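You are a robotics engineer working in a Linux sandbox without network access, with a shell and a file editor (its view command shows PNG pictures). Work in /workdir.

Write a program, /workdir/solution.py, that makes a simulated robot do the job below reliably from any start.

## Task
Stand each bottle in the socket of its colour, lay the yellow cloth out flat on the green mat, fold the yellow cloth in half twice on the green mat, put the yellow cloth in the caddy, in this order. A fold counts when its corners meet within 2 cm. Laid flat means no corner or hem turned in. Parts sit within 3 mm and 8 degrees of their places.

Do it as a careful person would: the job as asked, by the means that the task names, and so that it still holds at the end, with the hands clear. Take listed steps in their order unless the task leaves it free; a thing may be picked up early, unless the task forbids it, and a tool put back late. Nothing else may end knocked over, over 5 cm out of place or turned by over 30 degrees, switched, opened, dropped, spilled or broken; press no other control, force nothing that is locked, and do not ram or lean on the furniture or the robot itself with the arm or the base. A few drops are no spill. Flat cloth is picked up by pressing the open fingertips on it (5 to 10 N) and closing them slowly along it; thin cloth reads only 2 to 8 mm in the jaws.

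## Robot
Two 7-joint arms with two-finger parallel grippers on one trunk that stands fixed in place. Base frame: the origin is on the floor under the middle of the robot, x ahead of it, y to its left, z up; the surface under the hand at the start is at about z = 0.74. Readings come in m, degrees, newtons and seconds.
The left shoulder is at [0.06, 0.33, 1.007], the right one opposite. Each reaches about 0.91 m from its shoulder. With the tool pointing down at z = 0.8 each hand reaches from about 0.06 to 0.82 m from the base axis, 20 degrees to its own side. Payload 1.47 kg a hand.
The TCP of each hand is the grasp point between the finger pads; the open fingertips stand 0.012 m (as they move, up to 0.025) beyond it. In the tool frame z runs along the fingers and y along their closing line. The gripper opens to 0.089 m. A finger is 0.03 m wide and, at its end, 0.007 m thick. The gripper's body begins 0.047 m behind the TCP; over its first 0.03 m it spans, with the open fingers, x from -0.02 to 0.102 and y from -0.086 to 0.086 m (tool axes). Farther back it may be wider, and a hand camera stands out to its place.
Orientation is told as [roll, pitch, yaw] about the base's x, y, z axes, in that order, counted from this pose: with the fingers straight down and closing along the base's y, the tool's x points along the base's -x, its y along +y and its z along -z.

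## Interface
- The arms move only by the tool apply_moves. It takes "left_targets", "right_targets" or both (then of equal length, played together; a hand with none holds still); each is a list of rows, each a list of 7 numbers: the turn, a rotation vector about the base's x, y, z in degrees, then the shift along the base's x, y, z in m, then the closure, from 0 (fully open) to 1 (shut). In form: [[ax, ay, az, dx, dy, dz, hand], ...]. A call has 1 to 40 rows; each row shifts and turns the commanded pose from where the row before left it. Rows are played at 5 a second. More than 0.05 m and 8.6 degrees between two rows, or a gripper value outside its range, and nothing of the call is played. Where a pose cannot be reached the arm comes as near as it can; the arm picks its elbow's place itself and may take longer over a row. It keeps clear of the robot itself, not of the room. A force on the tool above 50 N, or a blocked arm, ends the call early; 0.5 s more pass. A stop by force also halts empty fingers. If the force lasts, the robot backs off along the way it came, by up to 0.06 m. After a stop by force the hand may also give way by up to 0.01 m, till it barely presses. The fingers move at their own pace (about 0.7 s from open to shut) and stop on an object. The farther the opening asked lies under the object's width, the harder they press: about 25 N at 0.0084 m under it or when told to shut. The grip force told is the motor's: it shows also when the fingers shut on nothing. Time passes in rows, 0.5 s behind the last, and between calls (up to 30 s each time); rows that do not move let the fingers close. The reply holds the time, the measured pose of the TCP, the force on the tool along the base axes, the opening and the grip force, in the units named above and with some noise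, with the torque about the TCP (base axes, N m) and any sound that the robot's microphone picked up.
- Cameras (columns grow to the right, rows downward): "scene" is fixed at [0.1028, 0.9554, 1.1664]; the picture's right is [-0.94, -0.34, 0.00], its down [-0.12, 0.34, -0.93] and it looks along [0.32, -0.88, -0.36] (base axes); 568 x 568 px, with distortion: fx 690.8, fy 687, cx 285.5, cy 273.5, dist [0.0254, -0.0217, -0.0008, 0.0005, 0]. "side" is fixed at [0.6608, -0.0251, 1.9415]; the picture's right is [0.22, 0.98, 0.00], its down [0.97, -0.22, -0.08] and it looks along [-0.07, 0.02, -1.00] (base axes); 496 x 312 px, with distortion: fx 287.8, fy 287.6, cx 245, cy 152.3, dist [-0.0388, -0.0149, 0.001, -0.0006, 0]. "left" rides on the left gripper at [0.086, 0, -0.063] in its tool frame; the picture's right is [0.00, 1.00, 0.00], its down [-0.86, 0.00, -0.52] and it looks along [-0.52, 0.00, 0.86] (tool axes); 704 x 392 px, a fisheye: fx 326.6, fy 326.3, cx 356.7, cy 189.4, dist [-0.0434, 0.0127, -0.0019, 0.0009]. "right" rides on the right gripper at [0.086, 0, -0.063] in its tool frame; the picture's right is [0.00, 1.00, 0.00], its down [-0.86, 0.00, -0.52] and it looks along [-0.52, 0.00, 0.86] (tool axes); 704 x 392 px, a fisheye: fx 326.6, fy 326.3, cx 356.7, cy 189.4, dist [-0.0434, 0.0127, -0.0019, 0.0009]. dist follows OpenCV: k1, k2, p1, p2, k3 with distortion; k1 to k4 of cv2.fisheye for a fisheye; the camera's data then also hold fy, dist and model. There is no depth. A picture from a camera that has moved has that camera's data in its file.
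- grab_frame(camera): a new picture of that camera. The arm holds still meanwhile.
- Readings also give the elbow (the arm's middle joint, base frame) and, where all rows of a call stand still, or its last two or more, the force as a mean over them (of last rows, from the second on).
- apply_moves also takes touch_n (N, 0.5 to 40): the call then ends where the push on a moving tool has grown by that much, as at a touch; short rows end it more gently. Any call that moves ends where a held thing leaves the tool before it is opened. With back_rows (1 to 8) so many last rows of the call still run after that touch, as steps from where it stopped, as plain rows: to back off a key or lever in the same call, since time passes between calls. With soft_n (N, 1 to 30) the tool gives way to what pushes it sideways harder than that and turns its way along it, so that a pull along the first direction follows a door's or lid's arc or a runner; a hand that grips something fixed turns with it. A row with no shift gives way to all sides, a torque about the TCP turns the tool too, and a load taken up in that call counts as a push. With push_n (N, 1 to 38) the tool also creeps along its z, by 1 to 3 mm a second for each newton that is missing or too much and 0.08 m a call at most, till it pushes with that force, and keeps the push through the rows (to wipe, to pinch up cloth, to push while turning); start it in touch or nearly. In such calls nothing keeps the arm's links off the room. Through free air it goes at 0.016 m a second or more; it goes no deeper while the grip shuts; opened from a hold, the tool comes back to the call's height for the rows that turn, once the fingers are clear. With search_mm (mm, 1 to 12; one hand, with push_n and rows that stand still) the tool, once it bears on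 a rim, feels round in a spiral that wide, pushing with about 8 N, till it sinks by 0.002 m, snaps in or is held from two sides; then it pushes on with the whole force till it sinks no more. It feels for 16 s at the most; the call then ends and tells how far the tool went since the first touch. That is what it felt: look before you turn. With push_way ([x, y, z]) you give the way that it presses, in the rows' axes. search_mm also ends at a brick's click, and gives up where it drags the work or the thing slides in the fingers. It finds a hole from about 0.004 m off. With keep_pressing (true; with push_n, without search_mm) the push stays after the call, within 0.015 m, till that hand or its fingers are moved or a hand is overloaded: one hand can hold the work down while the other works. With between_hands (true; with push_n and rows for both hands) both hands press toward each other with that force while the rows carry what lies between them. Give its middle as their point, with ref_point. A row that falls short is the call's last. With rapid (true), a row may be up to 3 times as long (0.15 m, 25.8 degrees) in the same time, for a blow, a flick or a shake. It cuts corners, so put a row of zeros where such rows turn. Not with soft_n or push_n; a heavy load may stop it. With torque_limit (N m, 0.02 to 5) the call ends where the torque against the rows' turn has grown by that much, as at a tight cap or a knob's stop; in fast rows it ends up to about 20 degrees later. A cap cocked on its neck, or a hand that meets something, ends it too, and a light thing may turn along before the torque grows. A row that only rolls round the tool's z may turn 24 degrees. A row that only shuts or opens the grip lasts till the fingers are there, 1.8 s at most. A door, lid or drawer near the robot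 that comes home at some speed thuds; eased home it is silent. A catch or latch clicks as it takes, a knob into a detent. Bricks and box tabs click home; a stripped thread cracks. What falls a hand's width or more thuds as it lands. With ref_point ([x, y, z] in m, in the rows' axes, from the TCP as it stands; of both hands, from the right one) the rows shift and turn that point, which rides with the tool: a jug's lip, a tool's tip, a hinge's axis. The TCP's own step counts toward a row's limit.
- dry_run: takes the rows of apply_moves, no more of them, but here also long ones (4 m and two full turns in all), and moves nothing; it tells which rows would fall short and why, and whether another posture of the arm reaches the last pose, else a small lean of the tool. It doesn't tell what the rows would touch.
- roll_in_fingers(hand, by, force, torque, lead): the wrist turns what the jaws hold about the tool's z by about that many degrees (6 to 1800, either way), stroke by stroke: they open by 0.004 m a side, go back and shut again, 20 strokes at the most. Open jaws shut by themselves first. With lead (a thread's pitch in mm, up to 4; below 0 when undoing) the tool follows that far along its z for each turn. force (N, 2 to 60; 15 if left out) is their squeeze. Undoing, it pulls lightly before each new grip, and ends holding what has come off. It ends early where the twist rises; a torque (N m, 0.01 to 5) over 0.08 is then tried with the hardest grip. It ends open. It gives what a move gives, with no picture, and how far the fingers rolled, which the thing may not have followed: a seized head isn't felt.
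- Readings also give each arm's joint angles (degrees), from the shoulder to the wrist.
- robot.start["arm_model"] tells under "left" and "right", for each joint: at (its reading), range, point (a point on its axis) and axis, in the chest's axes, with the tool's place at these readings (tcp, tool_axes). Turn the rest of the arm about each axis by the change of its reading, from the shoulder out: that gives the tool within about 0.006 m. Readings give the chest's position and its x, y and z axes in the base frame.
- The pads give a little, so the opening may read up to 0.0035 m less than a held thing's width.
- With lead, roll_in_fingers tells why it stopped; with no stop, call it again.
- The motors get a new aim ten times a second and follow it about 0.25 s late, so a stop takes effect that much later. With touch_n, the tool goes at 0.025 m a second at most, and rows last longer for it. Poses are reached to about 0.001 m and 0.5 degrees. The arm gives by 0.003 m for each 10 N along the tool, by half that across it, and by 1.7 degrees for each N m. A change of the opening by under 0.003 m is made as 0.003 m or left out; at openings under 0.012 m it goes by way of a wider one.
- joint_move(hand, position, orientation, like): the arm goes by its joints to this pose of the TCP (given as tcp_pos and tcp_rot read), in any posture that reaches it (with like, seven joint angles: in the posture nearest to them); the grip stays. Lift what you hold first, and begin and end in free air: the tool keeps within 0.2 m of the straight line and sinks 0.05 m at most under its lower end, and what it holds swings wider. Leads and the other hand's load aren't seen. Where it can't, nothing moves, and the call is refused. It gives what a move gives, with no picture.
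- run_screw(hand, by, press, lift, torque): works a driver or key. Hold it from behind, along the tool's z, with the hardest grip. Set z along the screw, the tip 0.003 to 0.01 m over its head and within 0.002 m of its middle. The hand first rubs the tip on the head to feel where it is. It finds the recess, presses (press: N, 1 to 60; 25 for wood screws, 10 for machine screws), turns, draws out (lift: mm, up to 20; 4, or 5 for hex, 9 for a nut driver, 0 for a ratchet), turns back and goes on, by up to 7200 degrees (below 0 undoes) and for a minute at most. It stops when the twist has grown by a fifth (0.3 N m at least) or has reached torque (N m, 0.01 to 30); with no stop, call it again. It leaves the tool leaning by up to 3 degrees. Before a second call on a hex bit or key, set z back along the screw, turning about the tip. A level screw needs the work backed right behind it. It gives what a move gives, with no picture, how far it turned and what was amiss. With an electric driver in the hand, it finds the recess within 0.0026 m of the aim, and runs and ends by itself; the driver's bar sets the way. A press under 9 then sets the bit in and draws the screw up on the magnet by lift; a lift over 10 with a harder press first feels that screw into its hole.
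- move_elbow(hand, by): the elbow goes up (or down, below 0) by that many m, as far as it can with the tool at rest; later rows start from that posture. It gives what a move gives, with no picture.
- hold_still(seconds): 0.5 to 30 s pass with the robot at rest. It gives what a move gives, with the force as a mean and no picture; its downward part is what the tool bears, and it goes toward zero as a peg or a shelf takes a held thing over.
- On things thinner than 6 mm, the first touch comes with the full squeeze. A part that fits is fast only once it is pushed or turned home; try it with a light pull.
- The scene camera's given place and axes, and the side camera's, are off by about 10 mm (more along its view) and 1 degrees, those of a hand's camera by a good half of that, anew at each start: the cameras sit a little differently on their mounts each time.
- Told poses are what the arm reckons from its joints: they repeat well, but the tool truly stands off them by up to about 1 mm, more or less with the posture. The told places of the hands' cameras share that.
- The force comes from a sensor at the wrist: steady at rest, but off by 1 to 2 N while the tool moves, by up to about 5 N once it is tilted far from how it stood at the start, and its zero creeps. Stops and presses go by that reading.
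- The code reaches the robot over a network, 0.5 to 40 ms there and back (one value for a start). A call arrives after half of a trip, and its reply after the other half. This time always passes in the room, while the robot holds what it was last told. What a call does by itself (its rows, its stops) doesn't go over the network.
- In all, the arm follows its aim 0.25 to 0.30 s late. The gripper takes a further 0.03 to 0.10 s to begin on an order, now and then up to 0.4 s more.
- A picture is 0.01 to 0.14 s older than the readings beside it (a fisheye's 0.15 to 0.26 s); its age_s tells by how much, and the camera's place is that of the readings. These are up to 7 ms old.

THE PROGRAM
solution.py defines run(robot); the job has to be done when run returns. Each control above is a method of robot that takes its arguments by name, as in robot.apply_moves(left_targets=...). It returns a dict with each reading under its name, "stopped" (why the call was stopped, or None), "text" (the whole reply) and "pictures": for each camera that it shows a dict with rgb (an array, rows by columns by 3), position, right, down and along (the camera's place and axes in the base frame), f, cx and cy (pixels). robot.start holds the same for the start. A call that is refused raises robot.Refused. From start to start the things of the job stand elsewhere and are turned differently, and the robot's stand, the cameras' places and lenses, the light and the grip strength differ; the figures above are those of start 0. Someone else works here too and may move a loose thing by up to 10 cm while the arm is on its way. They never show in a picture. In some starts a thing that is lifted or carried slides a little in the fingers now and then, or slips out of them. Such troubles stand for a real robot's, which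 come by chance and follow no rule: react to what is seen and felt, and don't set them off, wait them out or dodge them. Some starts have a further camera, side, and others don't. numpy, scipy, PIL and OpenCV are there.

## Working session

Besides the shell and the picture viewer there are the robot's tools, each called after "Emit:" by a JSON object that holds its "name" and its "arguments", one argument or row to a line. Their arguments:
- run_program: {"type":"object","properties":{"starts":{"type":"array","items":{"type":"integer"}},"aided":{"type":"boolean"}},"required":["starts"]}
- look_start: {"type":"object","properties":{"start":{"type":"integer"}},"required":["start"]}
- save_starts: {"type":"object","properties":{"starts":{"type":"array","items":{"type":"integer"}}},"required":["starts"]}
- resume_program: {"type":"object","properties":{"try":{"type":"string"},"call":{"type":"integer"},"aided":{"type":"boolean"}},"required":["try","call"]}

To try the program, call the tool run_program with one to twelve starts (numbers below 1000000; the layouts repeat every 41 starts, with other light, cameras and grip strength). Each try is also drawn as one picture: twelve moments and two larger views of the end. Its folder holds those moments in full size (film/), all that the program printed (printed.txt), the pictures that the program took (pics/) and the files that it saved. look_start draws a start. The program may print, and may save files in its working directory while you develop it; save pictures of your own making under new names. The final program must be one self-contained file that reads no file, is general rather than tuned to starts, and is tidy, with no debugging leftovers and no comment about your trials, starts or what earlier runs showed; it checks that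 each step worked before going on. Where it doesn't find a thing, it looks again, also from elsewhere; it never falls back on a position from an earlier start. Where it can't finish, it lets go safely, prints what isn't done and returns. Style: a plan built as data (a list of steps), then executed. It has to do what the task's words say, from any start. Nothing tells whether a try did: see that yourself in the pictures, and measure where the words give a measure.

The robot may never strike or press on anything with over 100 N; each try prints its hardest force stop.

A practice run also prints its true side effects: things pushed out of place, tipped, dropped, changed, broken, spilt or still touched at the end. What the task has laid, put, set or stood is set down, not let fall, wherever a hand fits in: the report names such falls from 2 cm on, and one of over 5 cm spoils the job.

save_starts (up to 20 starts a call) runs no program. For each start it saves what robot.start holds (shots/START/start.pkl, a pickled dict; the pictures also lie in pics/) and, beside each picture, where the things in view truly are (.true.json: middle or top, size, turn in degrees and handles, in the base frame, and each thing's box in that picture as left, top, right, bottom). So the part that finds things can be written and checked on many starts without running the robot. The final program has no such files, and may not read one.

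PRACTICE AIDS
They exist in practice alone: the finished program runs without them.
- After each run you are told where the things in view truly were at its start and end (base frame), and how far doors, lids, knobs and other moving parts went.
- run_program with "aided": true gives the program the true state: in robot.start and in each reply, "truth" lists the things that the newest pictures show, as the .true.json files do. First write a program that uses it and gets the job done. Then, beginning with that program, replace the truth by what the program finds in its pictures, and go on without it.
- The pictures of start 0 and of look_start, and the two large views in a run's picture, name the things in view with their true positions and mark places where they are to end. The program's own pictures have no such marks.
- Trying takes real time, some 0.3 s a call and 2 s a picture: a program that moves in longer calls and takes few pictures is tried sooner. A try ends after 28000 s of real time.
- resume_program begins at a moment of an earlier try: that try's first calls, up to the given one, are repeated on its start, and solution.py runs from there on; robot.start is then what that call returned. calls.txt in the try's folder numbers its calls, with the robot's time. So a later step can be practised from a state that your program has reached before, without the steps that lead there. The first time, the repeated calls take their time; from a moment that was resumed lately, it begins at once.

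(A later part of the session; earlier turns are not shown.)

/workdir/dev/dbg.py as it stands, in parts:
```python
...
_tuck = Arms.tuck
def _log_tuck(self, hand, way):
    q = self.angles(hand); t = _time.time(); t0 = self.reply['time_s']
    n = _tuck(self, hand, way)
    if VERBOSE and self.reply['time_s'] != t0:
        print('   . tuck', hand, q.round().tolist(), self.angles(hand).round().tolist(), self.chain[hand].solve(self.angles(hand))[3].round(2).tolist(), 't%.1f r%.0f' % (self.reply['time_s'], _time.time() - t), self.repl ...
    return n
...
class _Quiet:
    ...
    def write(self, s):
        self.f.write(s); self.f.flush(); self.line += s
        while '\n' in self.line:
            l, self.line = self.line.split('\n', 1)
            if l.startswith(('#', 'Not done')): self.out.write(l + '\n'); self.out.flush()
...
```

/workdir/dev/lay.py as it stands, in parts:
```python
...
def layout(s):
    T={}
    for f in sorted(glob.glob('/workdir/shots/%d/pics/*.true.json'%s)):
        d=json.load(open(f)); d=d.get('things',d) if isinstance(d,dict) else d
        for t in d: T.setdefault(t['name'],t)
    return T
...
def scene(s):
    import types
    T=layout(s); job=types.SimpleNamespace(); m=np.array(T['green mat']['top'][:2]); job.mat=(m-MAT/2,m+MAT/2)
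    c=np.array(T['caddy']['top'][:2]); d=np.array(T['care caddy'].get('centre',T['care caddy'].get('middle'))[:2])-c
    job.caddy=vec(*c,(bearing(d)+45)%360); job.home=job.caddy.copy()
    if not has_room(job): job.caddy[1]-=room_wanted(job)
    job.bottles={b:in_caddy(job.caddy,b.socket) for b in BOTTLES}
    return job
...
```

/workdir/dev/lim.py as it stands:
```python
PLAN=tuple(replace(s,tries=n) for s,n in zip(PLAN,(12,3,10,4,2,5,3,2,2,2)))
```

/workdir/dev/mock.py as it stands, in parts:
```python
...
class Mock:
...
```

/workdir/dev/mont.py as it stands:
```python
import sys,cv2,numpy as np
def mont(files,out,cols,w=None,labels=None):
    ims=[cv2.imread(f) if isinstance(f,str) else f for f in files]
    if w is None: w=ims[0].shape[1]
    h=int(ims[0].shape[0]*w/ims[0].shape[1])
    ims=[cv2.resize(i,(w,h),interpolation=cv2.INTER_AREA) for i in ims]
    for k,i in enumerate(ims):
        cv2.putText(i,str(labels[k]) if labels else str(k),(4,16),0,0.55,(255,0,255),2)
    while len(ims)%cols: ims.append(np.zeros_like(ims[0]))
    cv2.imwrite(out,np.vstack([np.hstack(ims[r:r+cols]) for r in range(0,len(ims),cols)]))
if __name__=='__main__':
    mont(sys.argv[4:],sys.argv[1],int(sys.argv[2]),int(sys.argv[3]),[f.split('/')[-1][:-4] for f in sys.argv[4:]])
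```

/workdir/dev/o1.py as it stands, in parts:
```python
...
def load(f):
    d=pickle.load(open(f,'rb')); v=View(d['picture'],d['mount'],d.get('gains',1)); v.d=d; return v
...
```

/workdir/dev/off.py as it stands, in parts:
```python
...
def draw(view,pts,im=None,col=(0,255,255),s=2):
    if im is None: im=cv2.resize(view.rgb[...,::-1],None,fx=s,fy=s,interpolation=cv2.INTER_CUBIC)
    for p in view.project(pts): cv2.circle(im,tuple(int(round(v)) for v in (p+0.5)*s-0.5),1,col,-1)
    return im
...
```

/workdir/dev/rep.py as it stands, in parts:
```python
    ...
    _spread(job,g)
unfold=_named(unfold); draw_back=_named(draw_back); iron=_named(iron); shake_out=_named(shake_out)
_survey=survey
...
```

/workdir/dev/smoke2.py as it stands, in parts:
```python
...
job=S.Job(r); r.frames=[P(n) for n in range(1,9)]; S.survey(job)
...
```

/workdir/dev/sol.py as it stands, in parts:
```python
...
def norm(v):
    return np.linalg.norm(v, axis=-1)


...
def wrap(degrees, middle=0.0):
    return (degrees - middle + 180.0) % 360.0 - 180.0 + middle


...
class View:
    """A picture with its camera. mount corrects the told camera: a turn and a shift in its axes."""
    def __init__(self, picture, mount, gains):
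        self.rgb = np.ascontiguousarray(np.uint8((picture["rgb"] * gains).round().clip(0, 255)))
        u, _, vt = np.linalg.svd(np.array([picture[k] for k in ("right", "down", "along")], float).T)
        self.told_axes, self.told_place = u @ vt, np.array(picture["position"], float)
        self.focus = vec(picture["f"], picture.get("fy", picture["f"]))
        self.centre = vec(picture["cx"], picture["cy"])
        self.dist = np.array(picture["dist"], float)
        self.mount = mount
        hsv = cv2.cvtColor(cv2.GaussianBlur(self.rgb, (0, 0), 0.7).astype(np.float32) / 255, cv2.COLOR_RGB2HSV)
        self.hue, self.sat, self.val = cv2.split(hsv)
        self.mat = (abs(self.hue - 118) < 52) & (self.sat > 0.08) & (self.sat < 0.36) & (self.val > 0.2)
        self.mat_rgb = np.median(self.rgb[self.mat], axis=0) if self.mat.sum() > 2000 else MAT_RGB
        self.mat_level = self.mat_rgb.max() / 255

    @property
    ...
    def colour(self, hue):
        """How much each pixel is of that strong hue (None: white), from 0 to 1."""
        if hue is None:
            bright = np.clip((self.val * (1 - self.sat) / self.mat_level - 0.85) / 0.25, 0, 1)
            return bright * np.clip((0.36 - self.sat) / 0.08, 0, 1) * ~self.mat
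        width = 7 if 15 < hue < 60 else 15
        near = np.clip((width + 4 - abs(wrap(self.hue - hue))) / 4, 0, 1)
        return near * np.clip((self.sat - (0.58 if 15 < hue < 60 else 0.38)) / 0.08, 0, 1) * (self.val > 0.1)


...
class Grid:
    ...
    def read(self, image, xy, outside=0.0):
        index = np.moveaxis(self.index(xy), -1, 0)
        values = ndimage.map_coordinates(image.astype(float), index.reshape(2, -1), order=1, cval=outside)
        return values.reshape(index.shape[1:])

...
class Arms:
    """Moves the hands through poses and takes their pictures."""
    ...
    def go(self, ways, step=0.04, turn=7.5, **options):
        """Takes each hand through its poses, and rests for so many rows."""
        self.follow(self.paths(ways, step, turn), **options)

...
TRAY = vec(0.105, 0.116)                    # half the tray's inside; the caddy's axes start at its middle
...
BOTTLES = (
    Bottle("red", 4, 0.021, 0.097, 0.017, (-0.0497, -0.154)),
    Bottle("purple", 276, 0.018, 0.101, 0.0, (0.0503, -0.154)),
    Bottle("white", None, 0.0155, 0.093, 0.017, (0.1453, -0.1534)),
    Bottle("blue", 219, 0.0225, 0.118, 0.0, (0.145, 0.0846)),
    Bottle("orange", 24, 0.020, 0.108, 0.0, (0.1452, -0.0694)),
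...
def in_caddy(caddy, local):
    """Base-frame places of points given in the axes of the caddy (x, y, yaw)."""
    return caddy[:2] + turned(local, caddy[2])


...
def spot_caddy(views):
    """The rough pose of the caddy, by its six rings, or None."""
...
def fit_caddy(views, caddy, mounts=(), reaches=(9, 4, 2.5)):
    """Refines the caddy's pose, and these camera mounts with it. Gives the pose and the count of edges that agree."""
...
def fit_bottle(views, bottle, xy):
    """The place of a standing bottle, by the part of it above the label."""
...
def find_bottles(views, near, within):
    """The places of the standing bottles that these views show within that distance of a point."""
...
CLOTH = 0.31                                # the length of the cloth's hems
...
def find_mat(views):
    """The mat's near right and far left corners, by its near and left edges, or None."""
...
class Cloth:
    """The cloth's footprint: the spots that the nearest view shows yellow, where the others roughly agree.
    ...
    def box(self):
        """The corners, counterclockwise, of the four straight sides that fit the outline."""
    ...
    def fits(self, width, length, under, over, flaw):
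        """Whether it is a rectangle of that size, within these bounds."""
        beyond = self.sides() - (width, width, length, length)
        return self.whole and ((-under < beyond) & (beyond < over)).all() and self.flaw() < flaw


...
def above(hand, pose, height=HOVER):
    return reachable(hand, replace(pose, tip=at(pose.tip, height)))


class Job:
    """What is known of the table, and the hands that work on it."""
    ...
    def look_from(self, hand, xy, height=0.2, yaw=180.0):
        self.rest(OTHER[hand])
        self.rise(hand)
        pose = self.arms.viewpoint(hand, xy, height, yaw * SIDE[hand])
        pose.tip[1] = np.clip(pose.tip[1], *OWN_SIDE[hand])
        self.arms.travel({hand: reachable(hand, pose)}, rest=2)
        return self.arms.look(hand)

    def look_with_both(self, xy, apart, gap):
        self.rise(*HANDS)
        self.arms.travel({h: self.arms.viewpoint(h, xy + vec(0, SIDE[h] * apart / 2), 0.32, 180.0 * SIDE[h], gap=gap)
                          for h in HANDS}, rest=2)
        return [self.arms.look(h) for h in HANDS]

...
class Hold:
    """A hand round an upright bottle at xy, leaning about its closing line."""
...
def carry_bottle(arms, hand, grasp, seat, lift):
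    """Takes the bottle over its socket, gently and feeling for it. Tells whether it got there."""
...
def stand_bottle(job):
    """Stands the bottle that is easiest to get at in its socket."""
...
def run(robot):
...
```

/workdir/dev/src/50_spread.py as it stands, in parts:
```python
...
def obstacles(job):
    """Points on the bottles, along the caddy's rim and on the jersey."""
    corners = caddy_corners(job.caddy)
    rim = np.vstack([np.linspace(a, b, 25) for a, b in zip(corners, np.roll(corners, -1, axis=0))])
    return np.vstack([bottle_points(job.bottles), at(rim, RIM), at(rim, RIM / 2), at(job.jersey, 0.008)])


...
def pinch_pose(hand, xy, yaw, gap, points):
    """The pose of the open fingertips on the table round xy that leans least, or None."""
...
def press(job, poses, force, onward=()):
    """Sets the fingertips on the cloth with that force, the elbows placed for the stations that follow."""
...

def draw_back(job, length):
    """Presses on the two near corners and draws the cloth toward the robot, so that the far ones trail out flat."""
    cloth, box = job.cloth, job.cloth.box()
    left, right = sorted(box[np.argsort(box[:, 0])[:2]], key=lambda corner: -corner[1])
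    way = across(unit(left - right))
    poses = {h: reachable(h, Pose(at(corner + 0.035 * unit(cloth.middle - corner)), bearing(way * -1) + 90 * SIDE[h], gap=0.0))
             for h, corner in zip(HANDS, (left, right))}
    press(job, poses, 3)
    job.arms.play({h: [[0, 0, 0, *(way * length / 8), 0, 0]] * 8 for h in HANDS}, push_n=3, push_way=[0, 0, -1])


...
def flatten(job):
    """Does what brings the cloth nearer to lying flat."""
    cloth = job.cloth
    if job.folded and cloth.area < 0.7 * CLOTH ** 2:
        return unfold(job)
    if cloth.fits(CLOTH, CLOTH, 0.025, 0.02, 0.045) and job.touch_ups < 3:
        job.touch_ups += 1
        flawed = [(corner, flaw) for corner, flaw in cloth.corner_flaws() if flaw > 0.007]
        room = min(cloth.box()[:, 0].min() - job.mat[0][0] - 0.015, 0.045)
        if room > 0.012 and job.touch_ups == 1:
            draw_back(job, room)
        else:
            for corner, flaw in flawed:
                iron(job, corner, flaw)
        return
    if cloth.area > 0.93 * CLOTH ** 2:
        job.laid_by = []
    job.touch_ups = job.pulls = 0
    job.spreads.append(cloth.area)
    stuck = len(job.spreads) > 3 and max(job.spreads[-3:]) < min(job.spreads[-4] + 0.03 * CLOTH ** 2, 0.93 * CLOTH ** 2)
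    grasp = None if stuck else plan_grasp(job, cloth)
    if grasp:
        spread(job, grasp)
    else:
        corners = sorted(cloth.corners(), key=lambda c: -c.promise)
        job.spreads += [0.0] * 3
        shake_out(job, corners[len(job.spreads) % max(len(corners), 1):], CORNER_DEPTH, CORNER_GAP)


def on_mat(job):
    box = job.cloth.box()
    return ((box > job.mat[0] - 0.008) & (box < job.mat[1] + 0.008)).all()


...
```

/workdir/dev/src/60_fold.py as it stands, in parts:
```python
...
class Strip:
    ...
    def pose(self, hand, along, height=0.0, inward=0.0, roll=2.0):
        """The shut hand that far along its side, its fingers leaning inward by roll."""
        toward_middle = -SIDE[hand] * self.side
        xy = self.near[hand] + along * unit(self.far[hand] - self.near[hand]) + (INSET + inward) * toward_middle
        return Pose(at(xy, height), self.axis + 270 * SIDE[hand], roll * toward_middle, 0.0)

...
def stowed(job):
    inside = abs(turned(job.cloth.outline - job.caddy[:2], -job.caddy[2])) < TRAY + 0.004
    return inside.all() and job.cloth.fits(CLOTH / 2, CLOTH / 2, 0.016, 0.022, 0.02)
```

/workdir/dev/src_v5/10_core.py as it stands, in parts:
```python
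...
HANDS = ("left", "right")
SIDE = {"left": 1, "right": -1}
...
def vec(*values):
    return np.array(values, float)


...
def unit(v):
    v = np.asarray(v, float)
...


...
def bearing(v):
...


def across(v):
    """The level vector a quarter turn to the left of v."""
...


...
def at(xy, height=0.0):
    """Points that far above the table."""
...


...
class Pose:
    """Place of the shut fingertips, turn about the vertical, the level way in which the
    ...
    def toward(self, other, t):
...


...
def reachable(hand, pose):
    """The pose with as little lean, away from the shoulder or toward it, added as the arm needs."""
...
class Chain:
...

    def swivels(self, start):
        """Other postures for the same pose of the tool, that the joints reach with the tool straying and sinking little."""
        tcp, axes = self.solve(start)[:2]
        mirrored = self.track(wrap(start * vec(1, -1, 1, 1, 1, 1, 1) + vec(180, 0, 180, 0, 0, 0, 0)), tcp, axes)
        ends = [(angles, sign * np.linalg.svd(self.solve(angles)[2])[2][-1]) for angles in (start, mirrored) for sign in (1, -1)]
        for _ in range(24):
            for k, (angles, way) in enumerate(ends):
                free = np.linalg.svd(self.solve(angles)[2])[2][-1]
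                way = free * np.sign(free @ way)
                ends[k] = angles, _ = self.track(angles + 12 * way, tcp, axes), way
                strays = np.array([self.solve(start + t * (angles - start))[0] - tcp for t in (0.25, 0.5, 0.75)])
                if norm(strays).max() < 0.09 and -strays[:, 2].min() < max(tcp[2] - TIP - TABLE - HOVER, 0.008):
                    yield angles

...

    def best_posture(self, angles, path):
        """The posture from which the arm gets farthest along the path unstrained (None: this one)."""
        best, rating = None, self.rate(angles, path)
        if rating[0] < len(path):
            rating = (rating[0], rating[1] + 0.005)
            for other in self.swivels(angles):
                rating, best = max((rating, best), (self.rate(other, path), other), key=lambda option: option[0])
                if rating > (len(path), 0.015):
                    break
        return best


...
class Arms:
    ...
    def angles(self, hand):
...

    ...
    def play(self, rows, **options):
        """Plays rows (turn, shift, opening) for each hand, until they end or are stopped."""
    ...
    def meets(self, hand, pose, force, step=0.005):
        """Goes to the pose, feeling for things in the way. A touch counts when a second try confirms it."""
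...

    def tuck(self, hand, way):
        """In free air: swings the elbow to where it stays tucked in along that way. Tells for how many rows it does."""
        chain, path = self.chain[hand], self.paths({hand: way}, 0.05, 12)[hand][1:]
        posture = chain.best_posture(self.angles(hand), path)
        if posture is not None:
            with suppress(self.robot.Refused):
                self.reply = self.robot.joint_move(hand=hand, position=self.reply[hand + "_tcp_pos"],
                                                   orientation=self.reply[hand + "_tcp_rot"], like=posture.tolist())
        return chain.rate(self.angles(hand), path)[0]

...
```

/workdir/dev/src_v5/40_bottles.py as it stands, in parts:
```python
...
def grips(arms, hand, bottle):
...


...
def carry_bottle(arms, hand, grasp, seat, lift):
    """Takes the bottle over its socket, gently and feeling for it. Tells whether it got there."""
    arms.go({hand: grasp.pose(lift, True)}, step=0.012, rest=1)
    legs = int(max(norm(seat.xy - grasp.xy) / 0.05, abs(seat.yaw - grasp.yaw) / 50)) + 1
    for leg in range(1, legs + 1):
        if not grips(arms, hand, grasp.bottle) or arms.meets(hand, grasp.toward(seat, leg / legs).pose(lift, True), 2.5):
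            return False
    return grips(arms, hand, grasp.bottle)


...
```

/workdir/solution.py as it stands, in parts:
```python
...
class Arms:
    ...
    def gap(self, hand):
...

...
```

View /workdir/dev/m1.png

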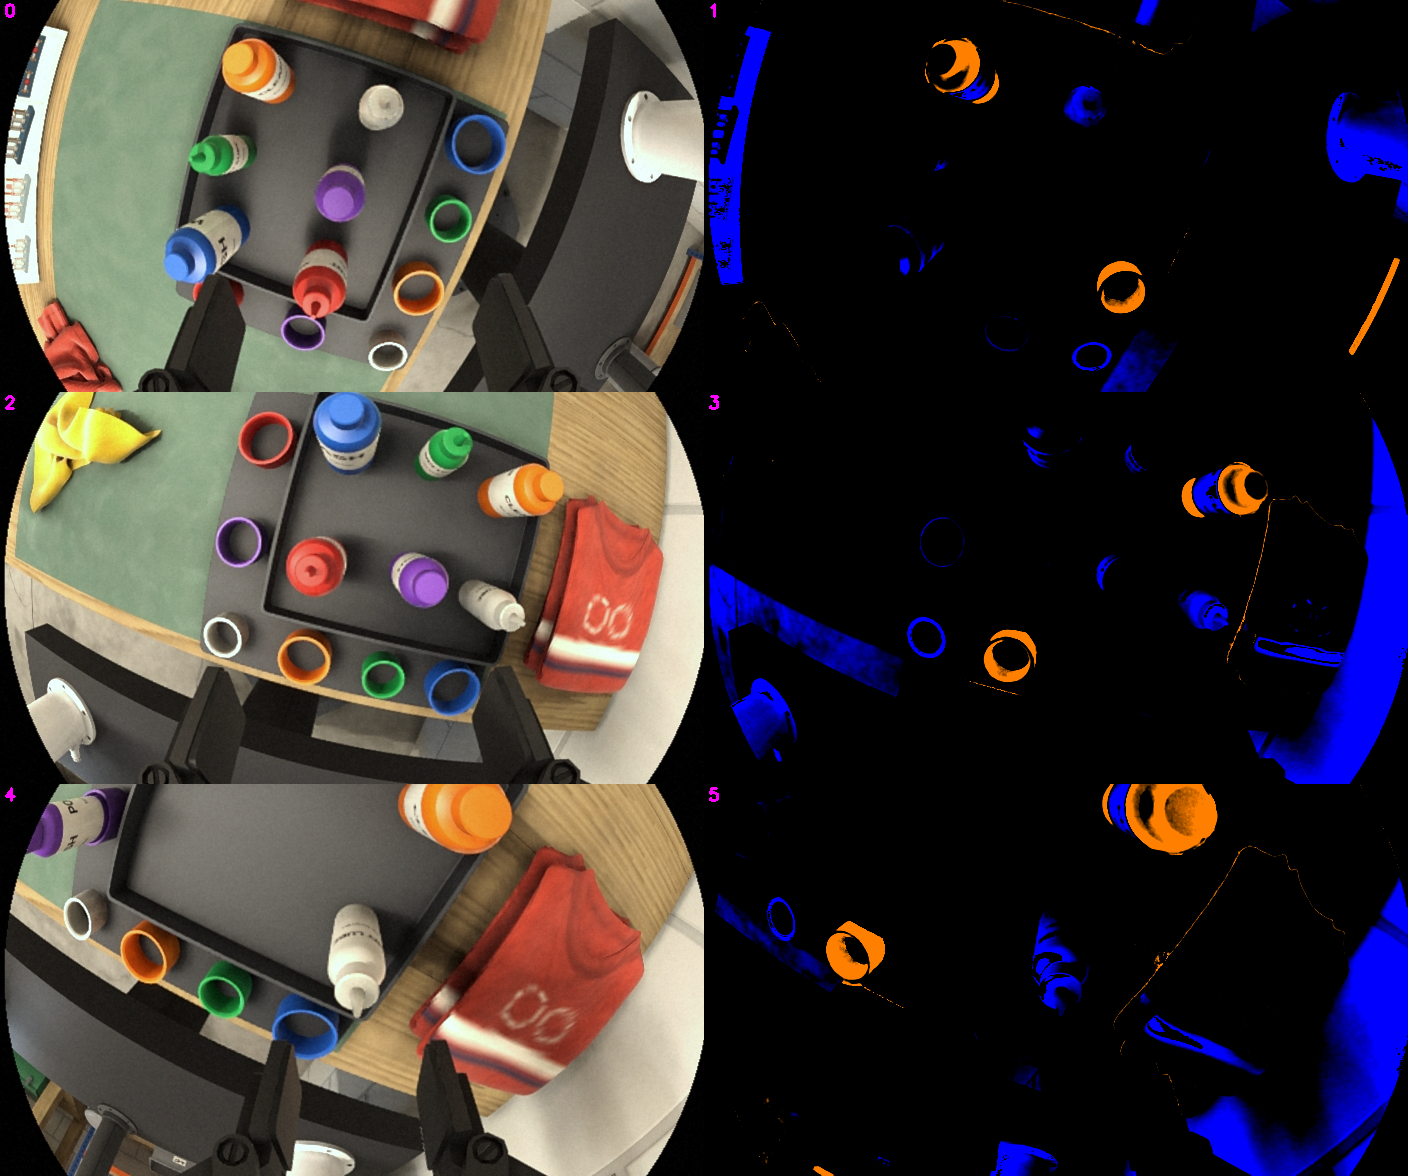

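```bash
cd /workdir/dev; cp -r src src_v6; cp sol.py sol_old.py; python3 - <<'E'
p='src/10_core.py'; s=open(p).read()
s=s.replace('''        self.mat_level = self.mat_rgb.max() / 255
''','''        self.mat_level = min(self.mat_rgb.max() / 255, 0.55)
        self.glare = ndimage.maximum_filter(picture["rgb"][..., 0], 3) > 250
''')
s=s.replace('''        """How much each pixel is of that strong hue (None: white), from 0 to 1."""''','''        """How much each pixel is of that strong hue (None: white), from 0 to 1. Overexposed orange looks yellower."""''')
s=s.replace('''        width = 7 if 15 < hue < 60 else 15
        near = np.clip((width + 4 - abs(wrap(self.hue - hue))) / 4, 0, 1)
        return near * np.clip((self.sat - (0.58 if 15 < hue < 60 else 0.38)) / 0.08, 0, 1) * (self.val > 0.1)
''','''        off, width, least = wrap(self.hue - hue), 19, 0.38
        if 15 < hue < 60:
            off, width, least = off - self.glare * off.clip(0, 12), 11, 0.58 - 0.06 * self.glare
        return np.clip((width - abs(off)) / 4, 0, 1) * np.clip((self.sat - least) / 0.08, 0, 1) * (self.val > 0.1)
''')
open(p,'w').write(s)
E
./mk.sh; cat > q2.py <<'E'
import pickle,sys,glob,numpy as np,cv2
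import sol,sol_old
from multiprocessing import Pool
N={'blue':'bike wash bottle','green':'wet lube bottle','orange':'chain cleaner bottle','white':'dry lube bottle','purple':'frame polish bottle','red':'tyre sealant bottle'}
def tt(d,n):
    T=d['truth'] if not isinstance(d['truth'],dict) else d['truth']['things']
    return next((np.array(t['centre']) for t in T or [] if t['name']==n),None)
def one(run):
    fs=sorted(glob.glob(run+'/v*.pkl'))
    if len(fs)<20: return ''
    ds=[pickle.load(open(f,'rb')) for f in fs[:34]]
    if 'gains' not in ds[0]: return ''
    o=run.split('/')[-1]
    for M in (sol_old,sol):
        mounts={h:np.zeros(6) for h in M.HANDS}
        views=[M.View(d['picture'],mounts[d['hand']],d['gains']) for d in ds[:8]]
        c=M.spot_caddy(views[:2]); c,_=M.fit_caddy(views[:2],c); c,e=M.fit_caddy(views,c,list(mounts.values()))
        b=M.find_bottles(views[2:],c[:2],0.3)
        err=[1000*np.linalg.norm(b[k]-next(x for x in (tt(d,N[k.name]) for d in ds[:8]) if x is not None)[:2]) for k in b]
        sh={2:[],4:[]}
        for d in ds[8:]:
            p=np.array(d['picture']['position'])
            if p[2]>1.02: continue
            v=M.View(d['picture'],mounts[d['hand']],d['gains'])
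            for k in sh:
                xy=tt(d,N[M.BOTTLES[k].name])
                if xy is not None and np.linalg.norm(xy[:2]-np.array(d['state'][d['hand']+'_tcp_pos'])[:2])<0.015:
                    q,s=M.fit_bottle([v],M.BOTTLES[k],xy[:2]); sh[k].append('%.2f/%.0f'%(s,1000*np.linalg.norm(q-xy[:2])))
        o+=' | e%d n%d err%.1f w %s o %s'%(e,len(b),max(err),' '.join(sh[2][:2]),' '.join(sh[4][:2]))
    return o
runs=sorted(glob.glob('/workdir/runs/126_*'))+[r for r in sorted(glob.glob('/workdir/runs/*')) if '060'<r.split('/')[-1]<'126' and int(r.split('start')[-1])>100]
with Pool(4) as P:
    for o in P.imap(one,runs):
        if o: print(o)
E
nproc; time OMP_NUM_THREADS=1 python3 q2.py
```

```text
2
126_start132 | e2733 n6 err0.3 w 0.77/0 0.63/1 o 0.73/0 0.93/0 | e2733 n6 err0.3 w 0.77/0 0.63/1 o 0.73/0 0.93/0
126_start133 | e3108 n6 err1.2 w 0.82/2 0.78/2 o 0.77/1 0.98/1 | e3108 n6 err1.2 w 0.82/2 0.78/2 o 0.77/1 0.98/1
126_start134 | e3011 n6 err2.1 w 0.81/1 0.87/1 o 0.71/1 1.00/1 | e3011 n6 err2.1 w 0.81/1 0.87/1 o 0.71/1 1.00/1
126_start135 | e2551 n6 err0.8 w 0.62/1 0.60/2 o 0.72/0 0.86/2 | e2601 n6 err0.9 w 0.61/1 0.60/2 o 0.74/0 0.86/2
126_start136 | e2822 n6 err1.3 w 0.78/1 0.66/1 o 0.69/1 0.87/2 | e2821 n6 err1.3 w 0.79/1 0.66/1 o 0.75/1 0.87/2
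126_start137 | e2973 n6 err1.1 w 0.65/1 0.73/1 o 0.70/1 0.95/0 | e2967 n6 err1.1 w 0.68/1 0.75/1 o 0.72/1 0.97/0
126_start138 | e2788 n6 err1.7 w 0.76/1 0.77/2 o 0.82/1 0.93/2 | e2788 n6 err1.7 w 0.76/1 0.77/2 o 0.82/1 0.93/2
126_start139 | e2809 n6 err0.7 w 0.75/1 0.74/1 o 0.78/1 0.85/1 | e2809 n6 err0.7 w 0.75/1 0.74/1 o 0.78/1 0.85/1
126_start140 | e2458 n5 err1.0 w 0.26/1 o  | e2506 n6 err1.0 w 0.64/0 o 
126_start141 | e3017 n6 err1.2 w 0.82/0 0.83/1 o 0.80/1 0.97/1 | e3017 n6 err1.2 w 0.82/0 0.83/1 o 0.80/1 0.97/1
126_start142 | e2574 n6 err1.0 w 0.77/1 0.70/1 o 0.95/1 0.89/1 | e2574 n6 err1.0 w 0.77/1 0.70/1 o 0.95/1 0.89/1
126_start143 | e2953 n6 err1.4 w 0.74/1 0.69/1 o 0.76/1 0.82/1 | e2953 n6 err1.4 w 0.74/1 0.69/1 o 0.76/1 0.82/1
real	0m57.230s
user	1m50.512s
sys	0m1.429s
```

```bash
cd /workdir; grep -n -B8 -A6 'stand_bottle stopped' runs/126_start140/log.txt | cut -c1-220; grep -n '^   \. ' runs/126_start140/log.txt | grep -o 'r\[.*b\[[-0-9. ]*\]' | grep -o 'b\[[-0-9. ]*\]' | tr -d 'b[]' | awk '{print $1}' | sort -n | head -5 | xargs; cd dev; cat > q3.py <<'E'
import pickle,sys,glob,numpy as np,cv2
from sol import *
from mont import mont
run='126_start135'
ds=[pickle.load(open(f,'rb')) for f in sorted(glob.glob('/workdir/runs/%s/v*.pkl'%run))]
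vs=lambda a:[View(d['picture'],d['mount'],d['gains']) for d in ds[a-2:a]]
mounts={d['hand']:d['mount'] for d in ds[20:]}
mat=find_mat([View(d['picture'],mounts[d['hand']],d['gains']) for d in ds[:2]]); print(mat)
for a in (30,34,38,40,44,46,50,52):
    c=Cloth(vs(a),mat); print(a,c.box().round(3).tolist(),c.whole)
T=ds[0]['truth']; T=T['things'] if isinstance(T,dict) else T
print([t for t in T if t['name']=='green mat'])
mont([v.rgb[...,::-1] for a in (30,46) for v in vs(a)],'m1.png',2)
E
python3 q3.py
```

```text
389-   . n1 t791.0 r1 r[0.5194, -0.0417, 0.8699] y-150 l[0.0, -0.0] F[0.1, -0.4, 0.0] g61.1 b[-0.25  1.29] p[-0.25  1.29] 
390-   . n15 t794.5 r3 r[0.519, -0.0421, 0.7962] y-150 l[0.0, 0.0] F[0.4, -0.5, -0.1] g61.1 b[-0.23  1.27] p[-0.22  1.27] 
391-   . n1 t796.2 r2 r[0.5187, -0.0417, 0.7965] y-150 l[0.0, 0.0] F[0.1, -1.0, -0.1] g45.4 b[-0.23  1.27] p[-0.23  1.27] 
392-   . n4 t797.5 r2 r[0.5202, -0.0415, 0.8315] y-150 l[-0.0, -0.0] F[0.0, -0.8, -1.9] g45.4 b[-0.24  1.28] p[-0.24  1.28] 
393-   . n9 t799.9 r4 r[0.4859, -0.0684, 0.8328] y-150 l[0.0, 0.0] F[0.3, -0.6, -1.9] g45.4 b[-0.27  1.3 ] p[-0.27  1.3 ] 
394-   . n9 t802.2 r4 r[0.4526, -0.0952, 0.8318] y-150 l[-0.0, -0.0] F[0.4, -0.4, -1.8] g45.4 b[-0.31  1.31] p[-0.31  1.31] 
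395-   . n9 t804.6 r3 r[0.419, -0.1238, 0.8314] y-150 l[-0.0, -0.0] F[0.3, -0.9, -2.1] g45.4 b[-0.4  1.3] p[-0.4  1.3] 
396-   . n9 t807.8 r4 r[0.3878, -0.1449, 0.8305] y-149 l[0.0, -1.0] F[0.3, -0.3, -1.7] g45.4 b[-0.45  1.28] p[-0.48  1.27]  the right forearm leant on something, up to 62 N stopped in row 9 (right hand): the arm was bloc
397:# TROUBLE stand_bottle stopped in row 9 (right hand): the arm was blocked (forearm on somethi t807
398-Trouble at 'stand each bottle in its socket': stopped in row 9 (right hand): the arm was blocked (forearm on something outside); the commanded pose is now the measured one
399-   . n12 t810.1 r3 r[0.3874, -0.1457, 0.7969] y-149 l[0.0, -1.0] F[0.2, -1.1, -1.6] g45.4 b[-0.42  1.29] p[-0.37  1.3 ] TOUCH
400-   . n2 t811.2 r1 r[0.3876, -0.1449, 0.7973] y-149 l[0.0, -1.0] F[0.2, -0.7, 0.1] g65.3 b[-0.42  1.29] p[-0.42  1.29] 
401-   . tuck right [-87.0, 6.0, 116.0, 147.0, -11.0, 37.0, 7.0] [-127.0, 3.0, 157.0, 147.0, -4.0, 36.0, 2.0] [[0.1, -0.32, 1.3], [0.14, -0.4, 1.3]] t812.9 r2 
402-   . n3 t814.1 r1 r[0.3873, -0.1454, 0.904] y-149 l[1.0, -1.0] F[0.4, -0.9, -0.5] g65.3 b[-0.46  1.29] p[-0.45  1.29] 
403-   . tuck right [-120.0, 18.0, 152.0, 139.0, -11.0, 57.0, 8.0] [-136.0, 16.0, 166.0, 139.0, -6.0, 56.0, 3.0] [[0.05, -0.36, 1.3], [0.1, -0.44, 1.3]] t815.2 r1 
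-0.46 -0.46 -0.46 -0.46 -0.45
(array([ 0.293, -0.252]), array([0.833, 0.498]))
30 [[0.343, 0.17], [0.655, 0.152], [0.659, 0.466], [0.352, 0.485]] True
34 [[0.31, 0.173], [0.626, 0.154], [0.628, 0.469], [0.318, 0.484]] True
38 [[0.343, 0.203], [0.658, 0.186], [0.667, 0.501], [0.355, 0.519]] True
40 [[0.336, 0.156], [0.651, 0.158], [0.658, 0.464], [0.352, 0.478]] True
44 [[0.281, 0.192], [0.597, 0.183], [0.615, 0.496], [0.3, 0.509]] True
46 [[0.283, 0.19], [0.601, 0.183], [0.616, 0.495], [0.302, 0.509]] True
50 [[0.332, 0.169], [0.643, 0.158], [0.665, 0.465], [0.354, 0.489]] True
52 [[0.308, 0.171], [0.623, 0.156], [0.645, 0.47], [0.329, 0.489]] True
[{'name': 'green mat', 'top': [0.56, 0.125, 0.74], 'size': [0.75, 0.54], 'yaw': -90.0}]
```

View /workdir/dev/m1.png

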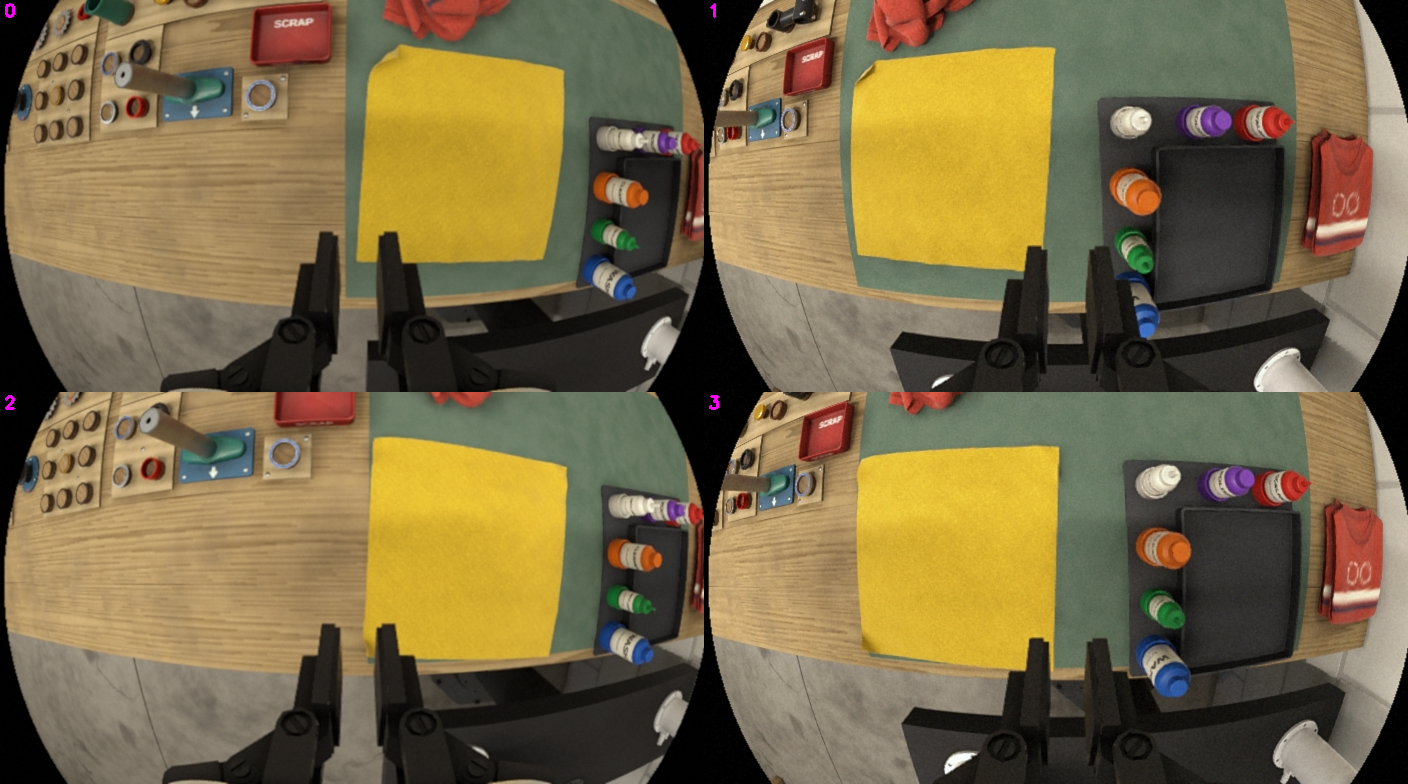

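```bash
cd /workdir/dev; python3 - <<'E'
def sub(p,a,b):
    p='src/'+p; s=open(p).read(); assert s.count(a)==1,(p,a,s.count(a)); open(p,'w').write(s.replace(a,b))
sub('10_core.py','''    def swivels(self, start):
        """Other postures for the same pose of the tool, that the joints reach with the tool straying and sinking little."""''','''    def swivels(self, start, stray):
        """Other postures for the same pose of the tool, that the joints reach with the tool sinking little and straying that far at most."""''')
sub('10_core.py','norm(strays).max() < 0.09 and','norm(strays).max() < stray and')
sub('10_core.py','def best_posture(self, angles, path):','def best_posture(self, angles, path, stray):')
sub('10_core.py','in self.swivels(angles):','in self.swivels(angles, stray):')
sub('10_core.py','def tuck(self, hand, way):','def tuck(self, hand, way, stray=0.09):')
sub('10_core.py','chain.best_posture(self.angles(hand), path)','chain.best_posture(self.angles(hand), path, stray)')
sub('40_bottles.py','''        if not grips(arms, hand, grasp.bottle) or arms.meets(hand, grasp.toward(seat, leg / legs).pose(lift, True), 2.5):
''','''        pose = grasp.toward(seat, leg / legs).pose(lift, True)
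        arms.tuck(hand, [pose], stray=0.004)
        if not grips(arms, hand, grasp.bottle) or arms.meets(hand, pose, 2.5):
''')
sub('50_spread.py','''def draw_back(job, length):
    """Presses on the two near corners and draws the cloth toward the robot, so that the far ones trail out flat."""
    cloth, box = job.cloth, job.cloth.box()
    left, right = sorted(box[np.argsort(box[:, 0])[:2]], key=lambda corner: -corner[1])
    way = across(unit(left - right))
    poses = {h: reachable(h, Pose(at(corner + 0.035 * unit(cloth.middle - corner)), bearing(way * -1) + 90 * SIDE[h], gap=0.0))
             for h, corner in zip(HANDS, (left, right))}
    press(job, poses, 3)
    job.arms.play({h: [[0, 0, 0, *(way * length / 8), 0, 0]] * 8 for h in HANDS}, push_n=3, push_way=[0, 0, -1])
''','''def draw(job, shift):
    """Presses on the two leading corners and draws the cloth that far, so that the others trail out flat."""
    cloth, box, points = job.cloth, job.cloth.box(), obstacles(job)
    spots = [corner + 0.035 * unit(cloth.middle - corner) for corner in box[np.argsort(-box @ shift)[:2]]]
    spots.sort(key=lambda spot: -spot @ (0.5, 1))
    poses = {}
    for hand, xy in zip(HANDS, spots):
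        options = (pinch_pose(hand, xy, (90 + turn) * SIDE[hand], 0.0, points) for turn in (0, 30, -30, 60, 90))
        poses[hand] = next(filter(None, options), None)
    press(job, poses, 3)
    job.aim = cloth.middle + shift
    job.arms.play({h: [[0, 0, 0, *(shift / 8), 0, 0]] * 8 for h in HANDS}, push_n=3, push_way=[0, 0, -1])
''')
sub('50_spread.py','''    if cloth.fits(CLOTH, CLOTH, 0.025, 0.02, 0.045) and job.touch_ups < 3:
''','''    nearly_flat = cloth.fits(CLOTH, CLOTH, 0.025, 0.02, 0.045)
    if nearly_flat and not on_mat(job) and job.touch_ups < 5:
        job.touch_ups += 1
        return draw(job, (job.mat[0] + 0.012 - cloth.box().min(axis=0)).clip(0) - (cloth.box().max(axis=0) + 0.012 - job.mat[1]).clip(0))
    if nearly_flat and job.touch_ups < 3:
''')
sub('50_spread.py','draw_back(job, room)','draw(job, vec(-room, 0))')
sub('60_fold.py','< TRAY + 0.004','< TRAY + 0.008')
E
sed -i 's/draw_back=_named(draw_back)/draw=_named(draw)/' rep.py
sed -i 's/def _log_tuck(self, hand, way):/def _log_tuck(self, hand, way, **o):/; s/n = _tuck(self, hand, way)/n = _tuck(self, hand, way, **o)/' dbg.py
./mk.sh; cat mock.py | head -60; cat smoke2.py; cat lay.py
```

```text
# a kinematic stand-in for the robot, to try the ways of the hands without the simulator
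import sys,pickle,glob; sys.path.insert(0,'/workdir/dev')
from off import *
class Mock:
    class Refused(Exception): pass
    def __init__(self,state=None):
        self.start=pickle.load(open(sorted(glob.glob('/workdir/shots/*/start.pkl'))[0],'rb'))
        if state: self.start={**self.start,**state}
        self.s={k:v for k,v in self.start.items()}; self.ch={h:Chain(h,self.start['arm_model'][h],self.start['chest position']) for h in HANDS}
        self.q={h:np.array(self.start[h+'_joint angles']) for h in HANDS}; self.out=0; self.calls=0; self.tucks=0; self.rows=0
        for h in HANDS: self.put(h)
    def put(self,h):
        tcp,ax,_,el=self.ch[h].solve(self.q[h]); self.s[h+'_tcp_pos']=tcp.tolist(); self.s[h+'_tcp_rot']=Rotation.from_matrix(ax@FINGERS_DOWN).as_euler('xyz',degrees=True).tolist(); self.s[h+'_joint angles']=self.q[h].tolist()
        if h=='right': self.out=max(self.out,-el[:,1].min())
    def apply_moves(self,**k):
        self.calls+=1
        for h in HANDS:
            for r in k.get(h+'_targets',[]):
                assert norm(np.array(r[3:6]))<=0.05 and norm(np.array(r[:3]))<=8.6,r
                tcp,ax=self.ch[h].solve(self.q[h])[:2]; tcp=tcp+r[3:6]; ax=Rotation.from_rotvec(r[:3],degrees=True).as_matrix()@ax
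                for _ in range(2): self.q[h]=self.ch[h].track(self.q[h],tcp,ax)
                self.put(h); self.s[h+"_finger_gap"]=max((1-r[6])*OPEN,getattr(self,"held",0.004)); self.rows+=1
        self.s['stopped']=None; self.s['text']=''; return dict(self.s)
    def joint_move(self,hand,position,orientation,like):
        self.tucks+=1; self.q[hand]=np.array(like); self.put(hand); return dict(self.s)
    def grab_frame(self,camera):
        if camera=='scene': return {}
        d=self.frames.pop(0)
        return dict(pictures={camera:d['picture']},truth=d['truth'])
# smoke2.py RUN 'step:picture numbers' ...: runs single steps of solution.py on the stand-in with that run's pictures
import os,sys,runpy,traceback,types
from mock import *
rr=sys.argv[1]; r=Mock(); P=lambda n: pickle.load(open('/workdir/runs/%s/v%03d.pkl'%(rr,int(n)),'rb'))
os.makedirs('/tmp/smoke_start'+rr.split('start')[1],exist_ok=True); os.chdir('/tmp/smoke_start'+rr.split('start')[1])
S=types.ModuleType('S'); sys.modules['S']=S; exec(compile(open('/workdir/solution.py').read(),'solution.py','exec'),S.__dict__)
job=S.Job(r); r.frames=[P(n) for n in range(1,9)]; S.survey(job)
for a in sys.argv[2:]:
    name,nums=a.rsplit(':',1); r.frames=[P(n) for n in nums.split(',') if n]; c=r.calls
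    try: print('#',name,eval(name,S.__dict__,dict(job=job,r=r)),r.calls-c,'left',len(r.frames))
    except Exception as e: print('#',name,'RAISED',repr(e)); isinstance(e,S.Trouble) or traceback.print_exc()
print('# smoke: calls',r.calls,'tucks',r.tucks,'out %.2f'%r.out)
import json,glob,numpy as np
exec(open('/workdir/dev/sol.py').read())
def layout(s):
    T={}
    for f in sorted(glob.glob('/workdir/shots/%d/pics/*.true.json'%s)):
        d=json.load(open(f)); d=d.get('things',d) if isinstance(d,dict) else d
        for t in d: T.setdefault(t['name'],t)
    return T
if __name__=='__main__':
    print(layout(0)['caddy'],layout(0)['green mat'])
def scene(s):
    import types
    T=layout(s); job=types.SimpleNamespace(); m=np.array(T['green mat']['top'][:2]); job.mat=(m-MAT/2,m+MAT/2)
    c=np.array(T['caddy']['top'][:2]); d=np.array(T['care caddy'].get('centre',T['care caddy'].get('middle'))[:2])-c
    job.caddy=vec(*c,(bearing(d)+45)%360); job.home=job.caddy.copy()
    if not has_room(job): job.caddy[1]-=room_wanted(job)
    job.bottles={b:in_caddy(job.caddy,b.socket) for b in BOTTLES}
    return job
if __name__=='__main__':
    for s in range(41):
        try: j=scene(s)
        except Exception as e: print(s,'?',e); continue
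        print(s,'n%.2f l%.2f'%(j.mat[0][0],j.mat[1][1]),j.caddy.round(2),'slid %.2f'%(j.home[1]-j.caddy[1]),end=' | ' if s%2==0 else '\n')
```

```bash
cd /workdir/dev; cat > q4.py <<'E'
import sys,types
import mock, lay, sol as S, numpy as np
from multiprocessing import Pool
N={'blue':'bike wash bottle','green':'wet lube bottle','orange':'chain cleaner bottle','white':'dry lube bottle','purple':'frame polish bottle','red':'tyre sealant bottle'}
S.fit_bottle=lambda v,b,xy:(xy,1); S.grips=lambda *a:True; S.Arms.look=lambda s,h:None; S.Job.look_at_caddy=lambda s,h:None
def one(a):
    s,stray=a
    T=lay.layout(s); sc=lay.scene(s); r=mock.Mock(); job=S.Job(r); job.mat,job.caddy=sc.mat,sc.home
    job.bottles={b:np.array(T[N[b.name]].get('centre',T[N[b.name]].get('middle'))[:2]) for b in S.BOTTLES}
    t=job.arms.tuck
    if not stray: job.arms.tuck=lambda h,w,**o: 0 if o else t(h,w)
    job.look_with_both(S.vec(0.52,0.05),0.4,S.OPEN); job.look_from('right',S.in_caddy(job.caddy,(0.04,-0.04)),yaw=85); job.look_from('left',S.in_caddy(job.caddy,(0.04,-0.04)),yaw=85)
    o=[]
    for k in range(6):
        r.out=0
        try: S.stand_bottle(job)
        except S.Trouble as e: o.append(str(e))
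        o.append('%.2f'%r.out)
    return s,stray,'limit %.2f'%(-(job.mat[1][1]-0.375-0.625)-0.05),' '.join(o),r.tucks
with Pool(2) as P:
    for o in P.imap(one,[(s,k) for s in (17,8,23,27,36,20,22,33,39) for k in (0,1)]): print(*o)
E
time OMP_NUM_THREADS=1 python3 q4.py
```

```text
17 0 limit 0.45 0.38 0.39 0.40 0.39 0.40 0.40 9
17 1 limit 0.45 0.38 0.39 0.40 0.39 0.40 0.40 9
8 0 limit 0.45 0.00 0.00 0.40 0.39 0.39 0.39 5
8 1 limit 0.45 0.00 0.00 0.40 0.39 0.39 0.39 5
23 0 limit 0.45 0.00 0.40 0.39 0.37 0.39 0.36 4
23 1 limit 0.45 0.00 0.40 0.39 0.37 0.39 0.36 4
27 0 limit 0.45 0.37 0.40 0.38 0.37 0.39 0.36 4
27 1 limit 0.45 0.37 0.40 0.38 0.37 0.39 0.36 4
36 0 limit 0.45 0.00 0.38 0.39 0.38 0.38 0.40 5
36 1 limit 0.45 0.00 0.38 0.39 0.38 0.38 0.40 5
20 0 limit 0.45 0.00 0.00 0.39 0.38 0.43 0.39 8
20 1 limit 0.45 0.00 0.00 0.39 0.38 0.43 0.39 9
22 0 limit 0.45 0.00 0.00 0.39 0.37 0.38 0.38 5
22 1 limit 0.45 0.00 0.00 0.39 0.37 0.38 0.38 5
33 0 limit 0.45 0.00 0.00 0.39 0.38 0.38 0.39 5
33 1 limit 0.45 0.00 0.00 0.39 0.38 0.38 0.39 5
39 0 limit 0.45 0.00 0.00 0.40 0.38 0.42 0.39 9
39 1 limit 0.45 0.00 0.00 0.40 0.38 0.42 0.39 9
real	0m33.345s
user	1m4.573s
sys	0m0.103s
```

```bash
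cd /workdir/dev; cat > q5.py <<'E'
import sys,types,pickle,glob
import mock, lay, sol as S, numpy as np
S.grips=lambda *a:True
ds=[pickle.load(open(f,'rb')) for f in sorted(glob.glob('/workdir/runs/126_start140/v*.pkl'))]
d=[d for d in ds if d['t']<792][-1]; print(d['t'],d['state']['right_joint angles'])
sc=lay.scene(17); b=S.BOTTLES[3]
for stray in (0,0.004,0.008):
    r=mock.Mock(d['state']); job=S.Job(r); arms=job.arms
    g=S.Hold(b,S.vec(0.519,-0.042),-150,0); s=S.Hold(b,S.in_caddy(sc.home,b.socket),-150,0); l=0.035
    print(arms.tuck('right',[g.pose(),g.pose(l),s.pose(l),s.pose(),S.above('right',s.pose())]),arms.angles('right').round())
    arms.go({'right':g.pose()})
    t=arms.tuck; arms.tuck=lambda h,w,**o: (t(h,w,stray=stray) if stray else 0, print('%.2f'%r.out,arms.angles(h).round(),end=' '))
    S.carry_bottle(arms,'right',g,s,l); print('\n',stray,r.out,r.tucks)
E
python3 q5.py
```

```text
789.1 [-93.2, -32.9, 114.5, 103.7, 32.8, 65.2, -19.9]
0 [-103.  -25.  129.  105.   22.   61.  -13.]
0.27 [-106.  -29.  132.  108.   26.   55.  -16.] 0.28 [-100.  -21.  128.  118.   22.   50.  -14.] 0.33 [-93. -12. 122. 128.  14.  46. -10.] 0.40 [-88.   2. 118. 138.  -2.  43.   1.] 0.46 [-95.  15. 123. 146. -18.  44.  12.] 0.51 [-103.   26.  129.  153.  -27.   47.   18.] 
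 0 0.5524409015404517 1
0 [-103.  -25.  129.  105.   22.   61.  -13.]
0.27 [-106.  -29.  132.  108.   26.   55.  -16.] 0.28 [-100.  -21.  128.  118.   22.   50.  -14.] 0.33 [-93. -12. 122. 128.  14.  46. -10.] 0.40 [-131.    1.  160.  138.   -0.   43.   -0.] 0.42 [-148.    8.  177.  146.   -1.   42.   -1.] 0.44 [-157.   17.  184.  154.    2.   43.   -5.] 
 0.004 0.44544806337722054 4
0 [-103.  -25.  129.  105.   22.   61.  -13.]
0.27 [-106.  -29.  132.  108.   26.   55.  -16.] 0.28 [-100.  -21.  128.  118.   22.   50.  -14.] 0.33 [-93. -12. 122. 128.  14.  46. -10.] 0.40 [-10.  -1.  40. 138.   1.  43.  -1.] 0.40 [ -9. -11.  37. 146.   9.  43.  -9.] 0.40 [ -6. -20.  34. 154.  16.  44. -15.] 
 0.008 0.3957676575115957 2
```

```bash
cd /workdir/dev; sed -i 's/stray=0.004/stray=0.007/' src/40_bottles.py; ./mk.sh dev/rep.py dev/lim.py; python3 smoke2.py 126_start135 'job.look_at_cloth():37,38' 'flatten(job):' 'job.look_at_cloth():29,30' 'flatten(job):' 'job.look_at_cloth():45,46' 'flatten(job):' 2>&1 | cut -c1-150 | tail; cat >> lim.py <<'E'

_sg=Arms.set_gap
def _sgap(self,hands,gap,rest=0):
    _sg(self,hands,gap,rest)
    if gap==0 and LAST[0]=='stow': print('# shut %.1f'%(1000*self.gap(hands[0])))
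Arms.set_gap=_sgap
LIMIT=900
E
./mk.sh dev/rep.py dev/lim.py; python3 -c "import ast;ast.parse(open('/workdir/solution.py').read())"
```

```text
# look 10 start A1.04 box 313 315 316 316 f12 s10 |1.00 z 1 3 1 25 d 305 309 426 450 t0
# job.look_at_cloth() None 1 left 0
# flatten(job) None 7 left 0
# look 12 draw A1.02 box 308 313 314 315 f25 s17 |0.99 z 1 3 1 22 d 282 293 393 450 t0
# job.look_at_cloth() None 6 left 0
# flatten(job) None 6 left 0
# look 14 iron A1.05 box 313 314 318 320 f8 s9 |1.00 z 1 7 1 22 d 304 311 432 447 t0
# job.look_at_cloth() None 3 left 0
# flatten(job) None 9 left 0
# smoke: calls 41 tucks 12 out 0.44
```

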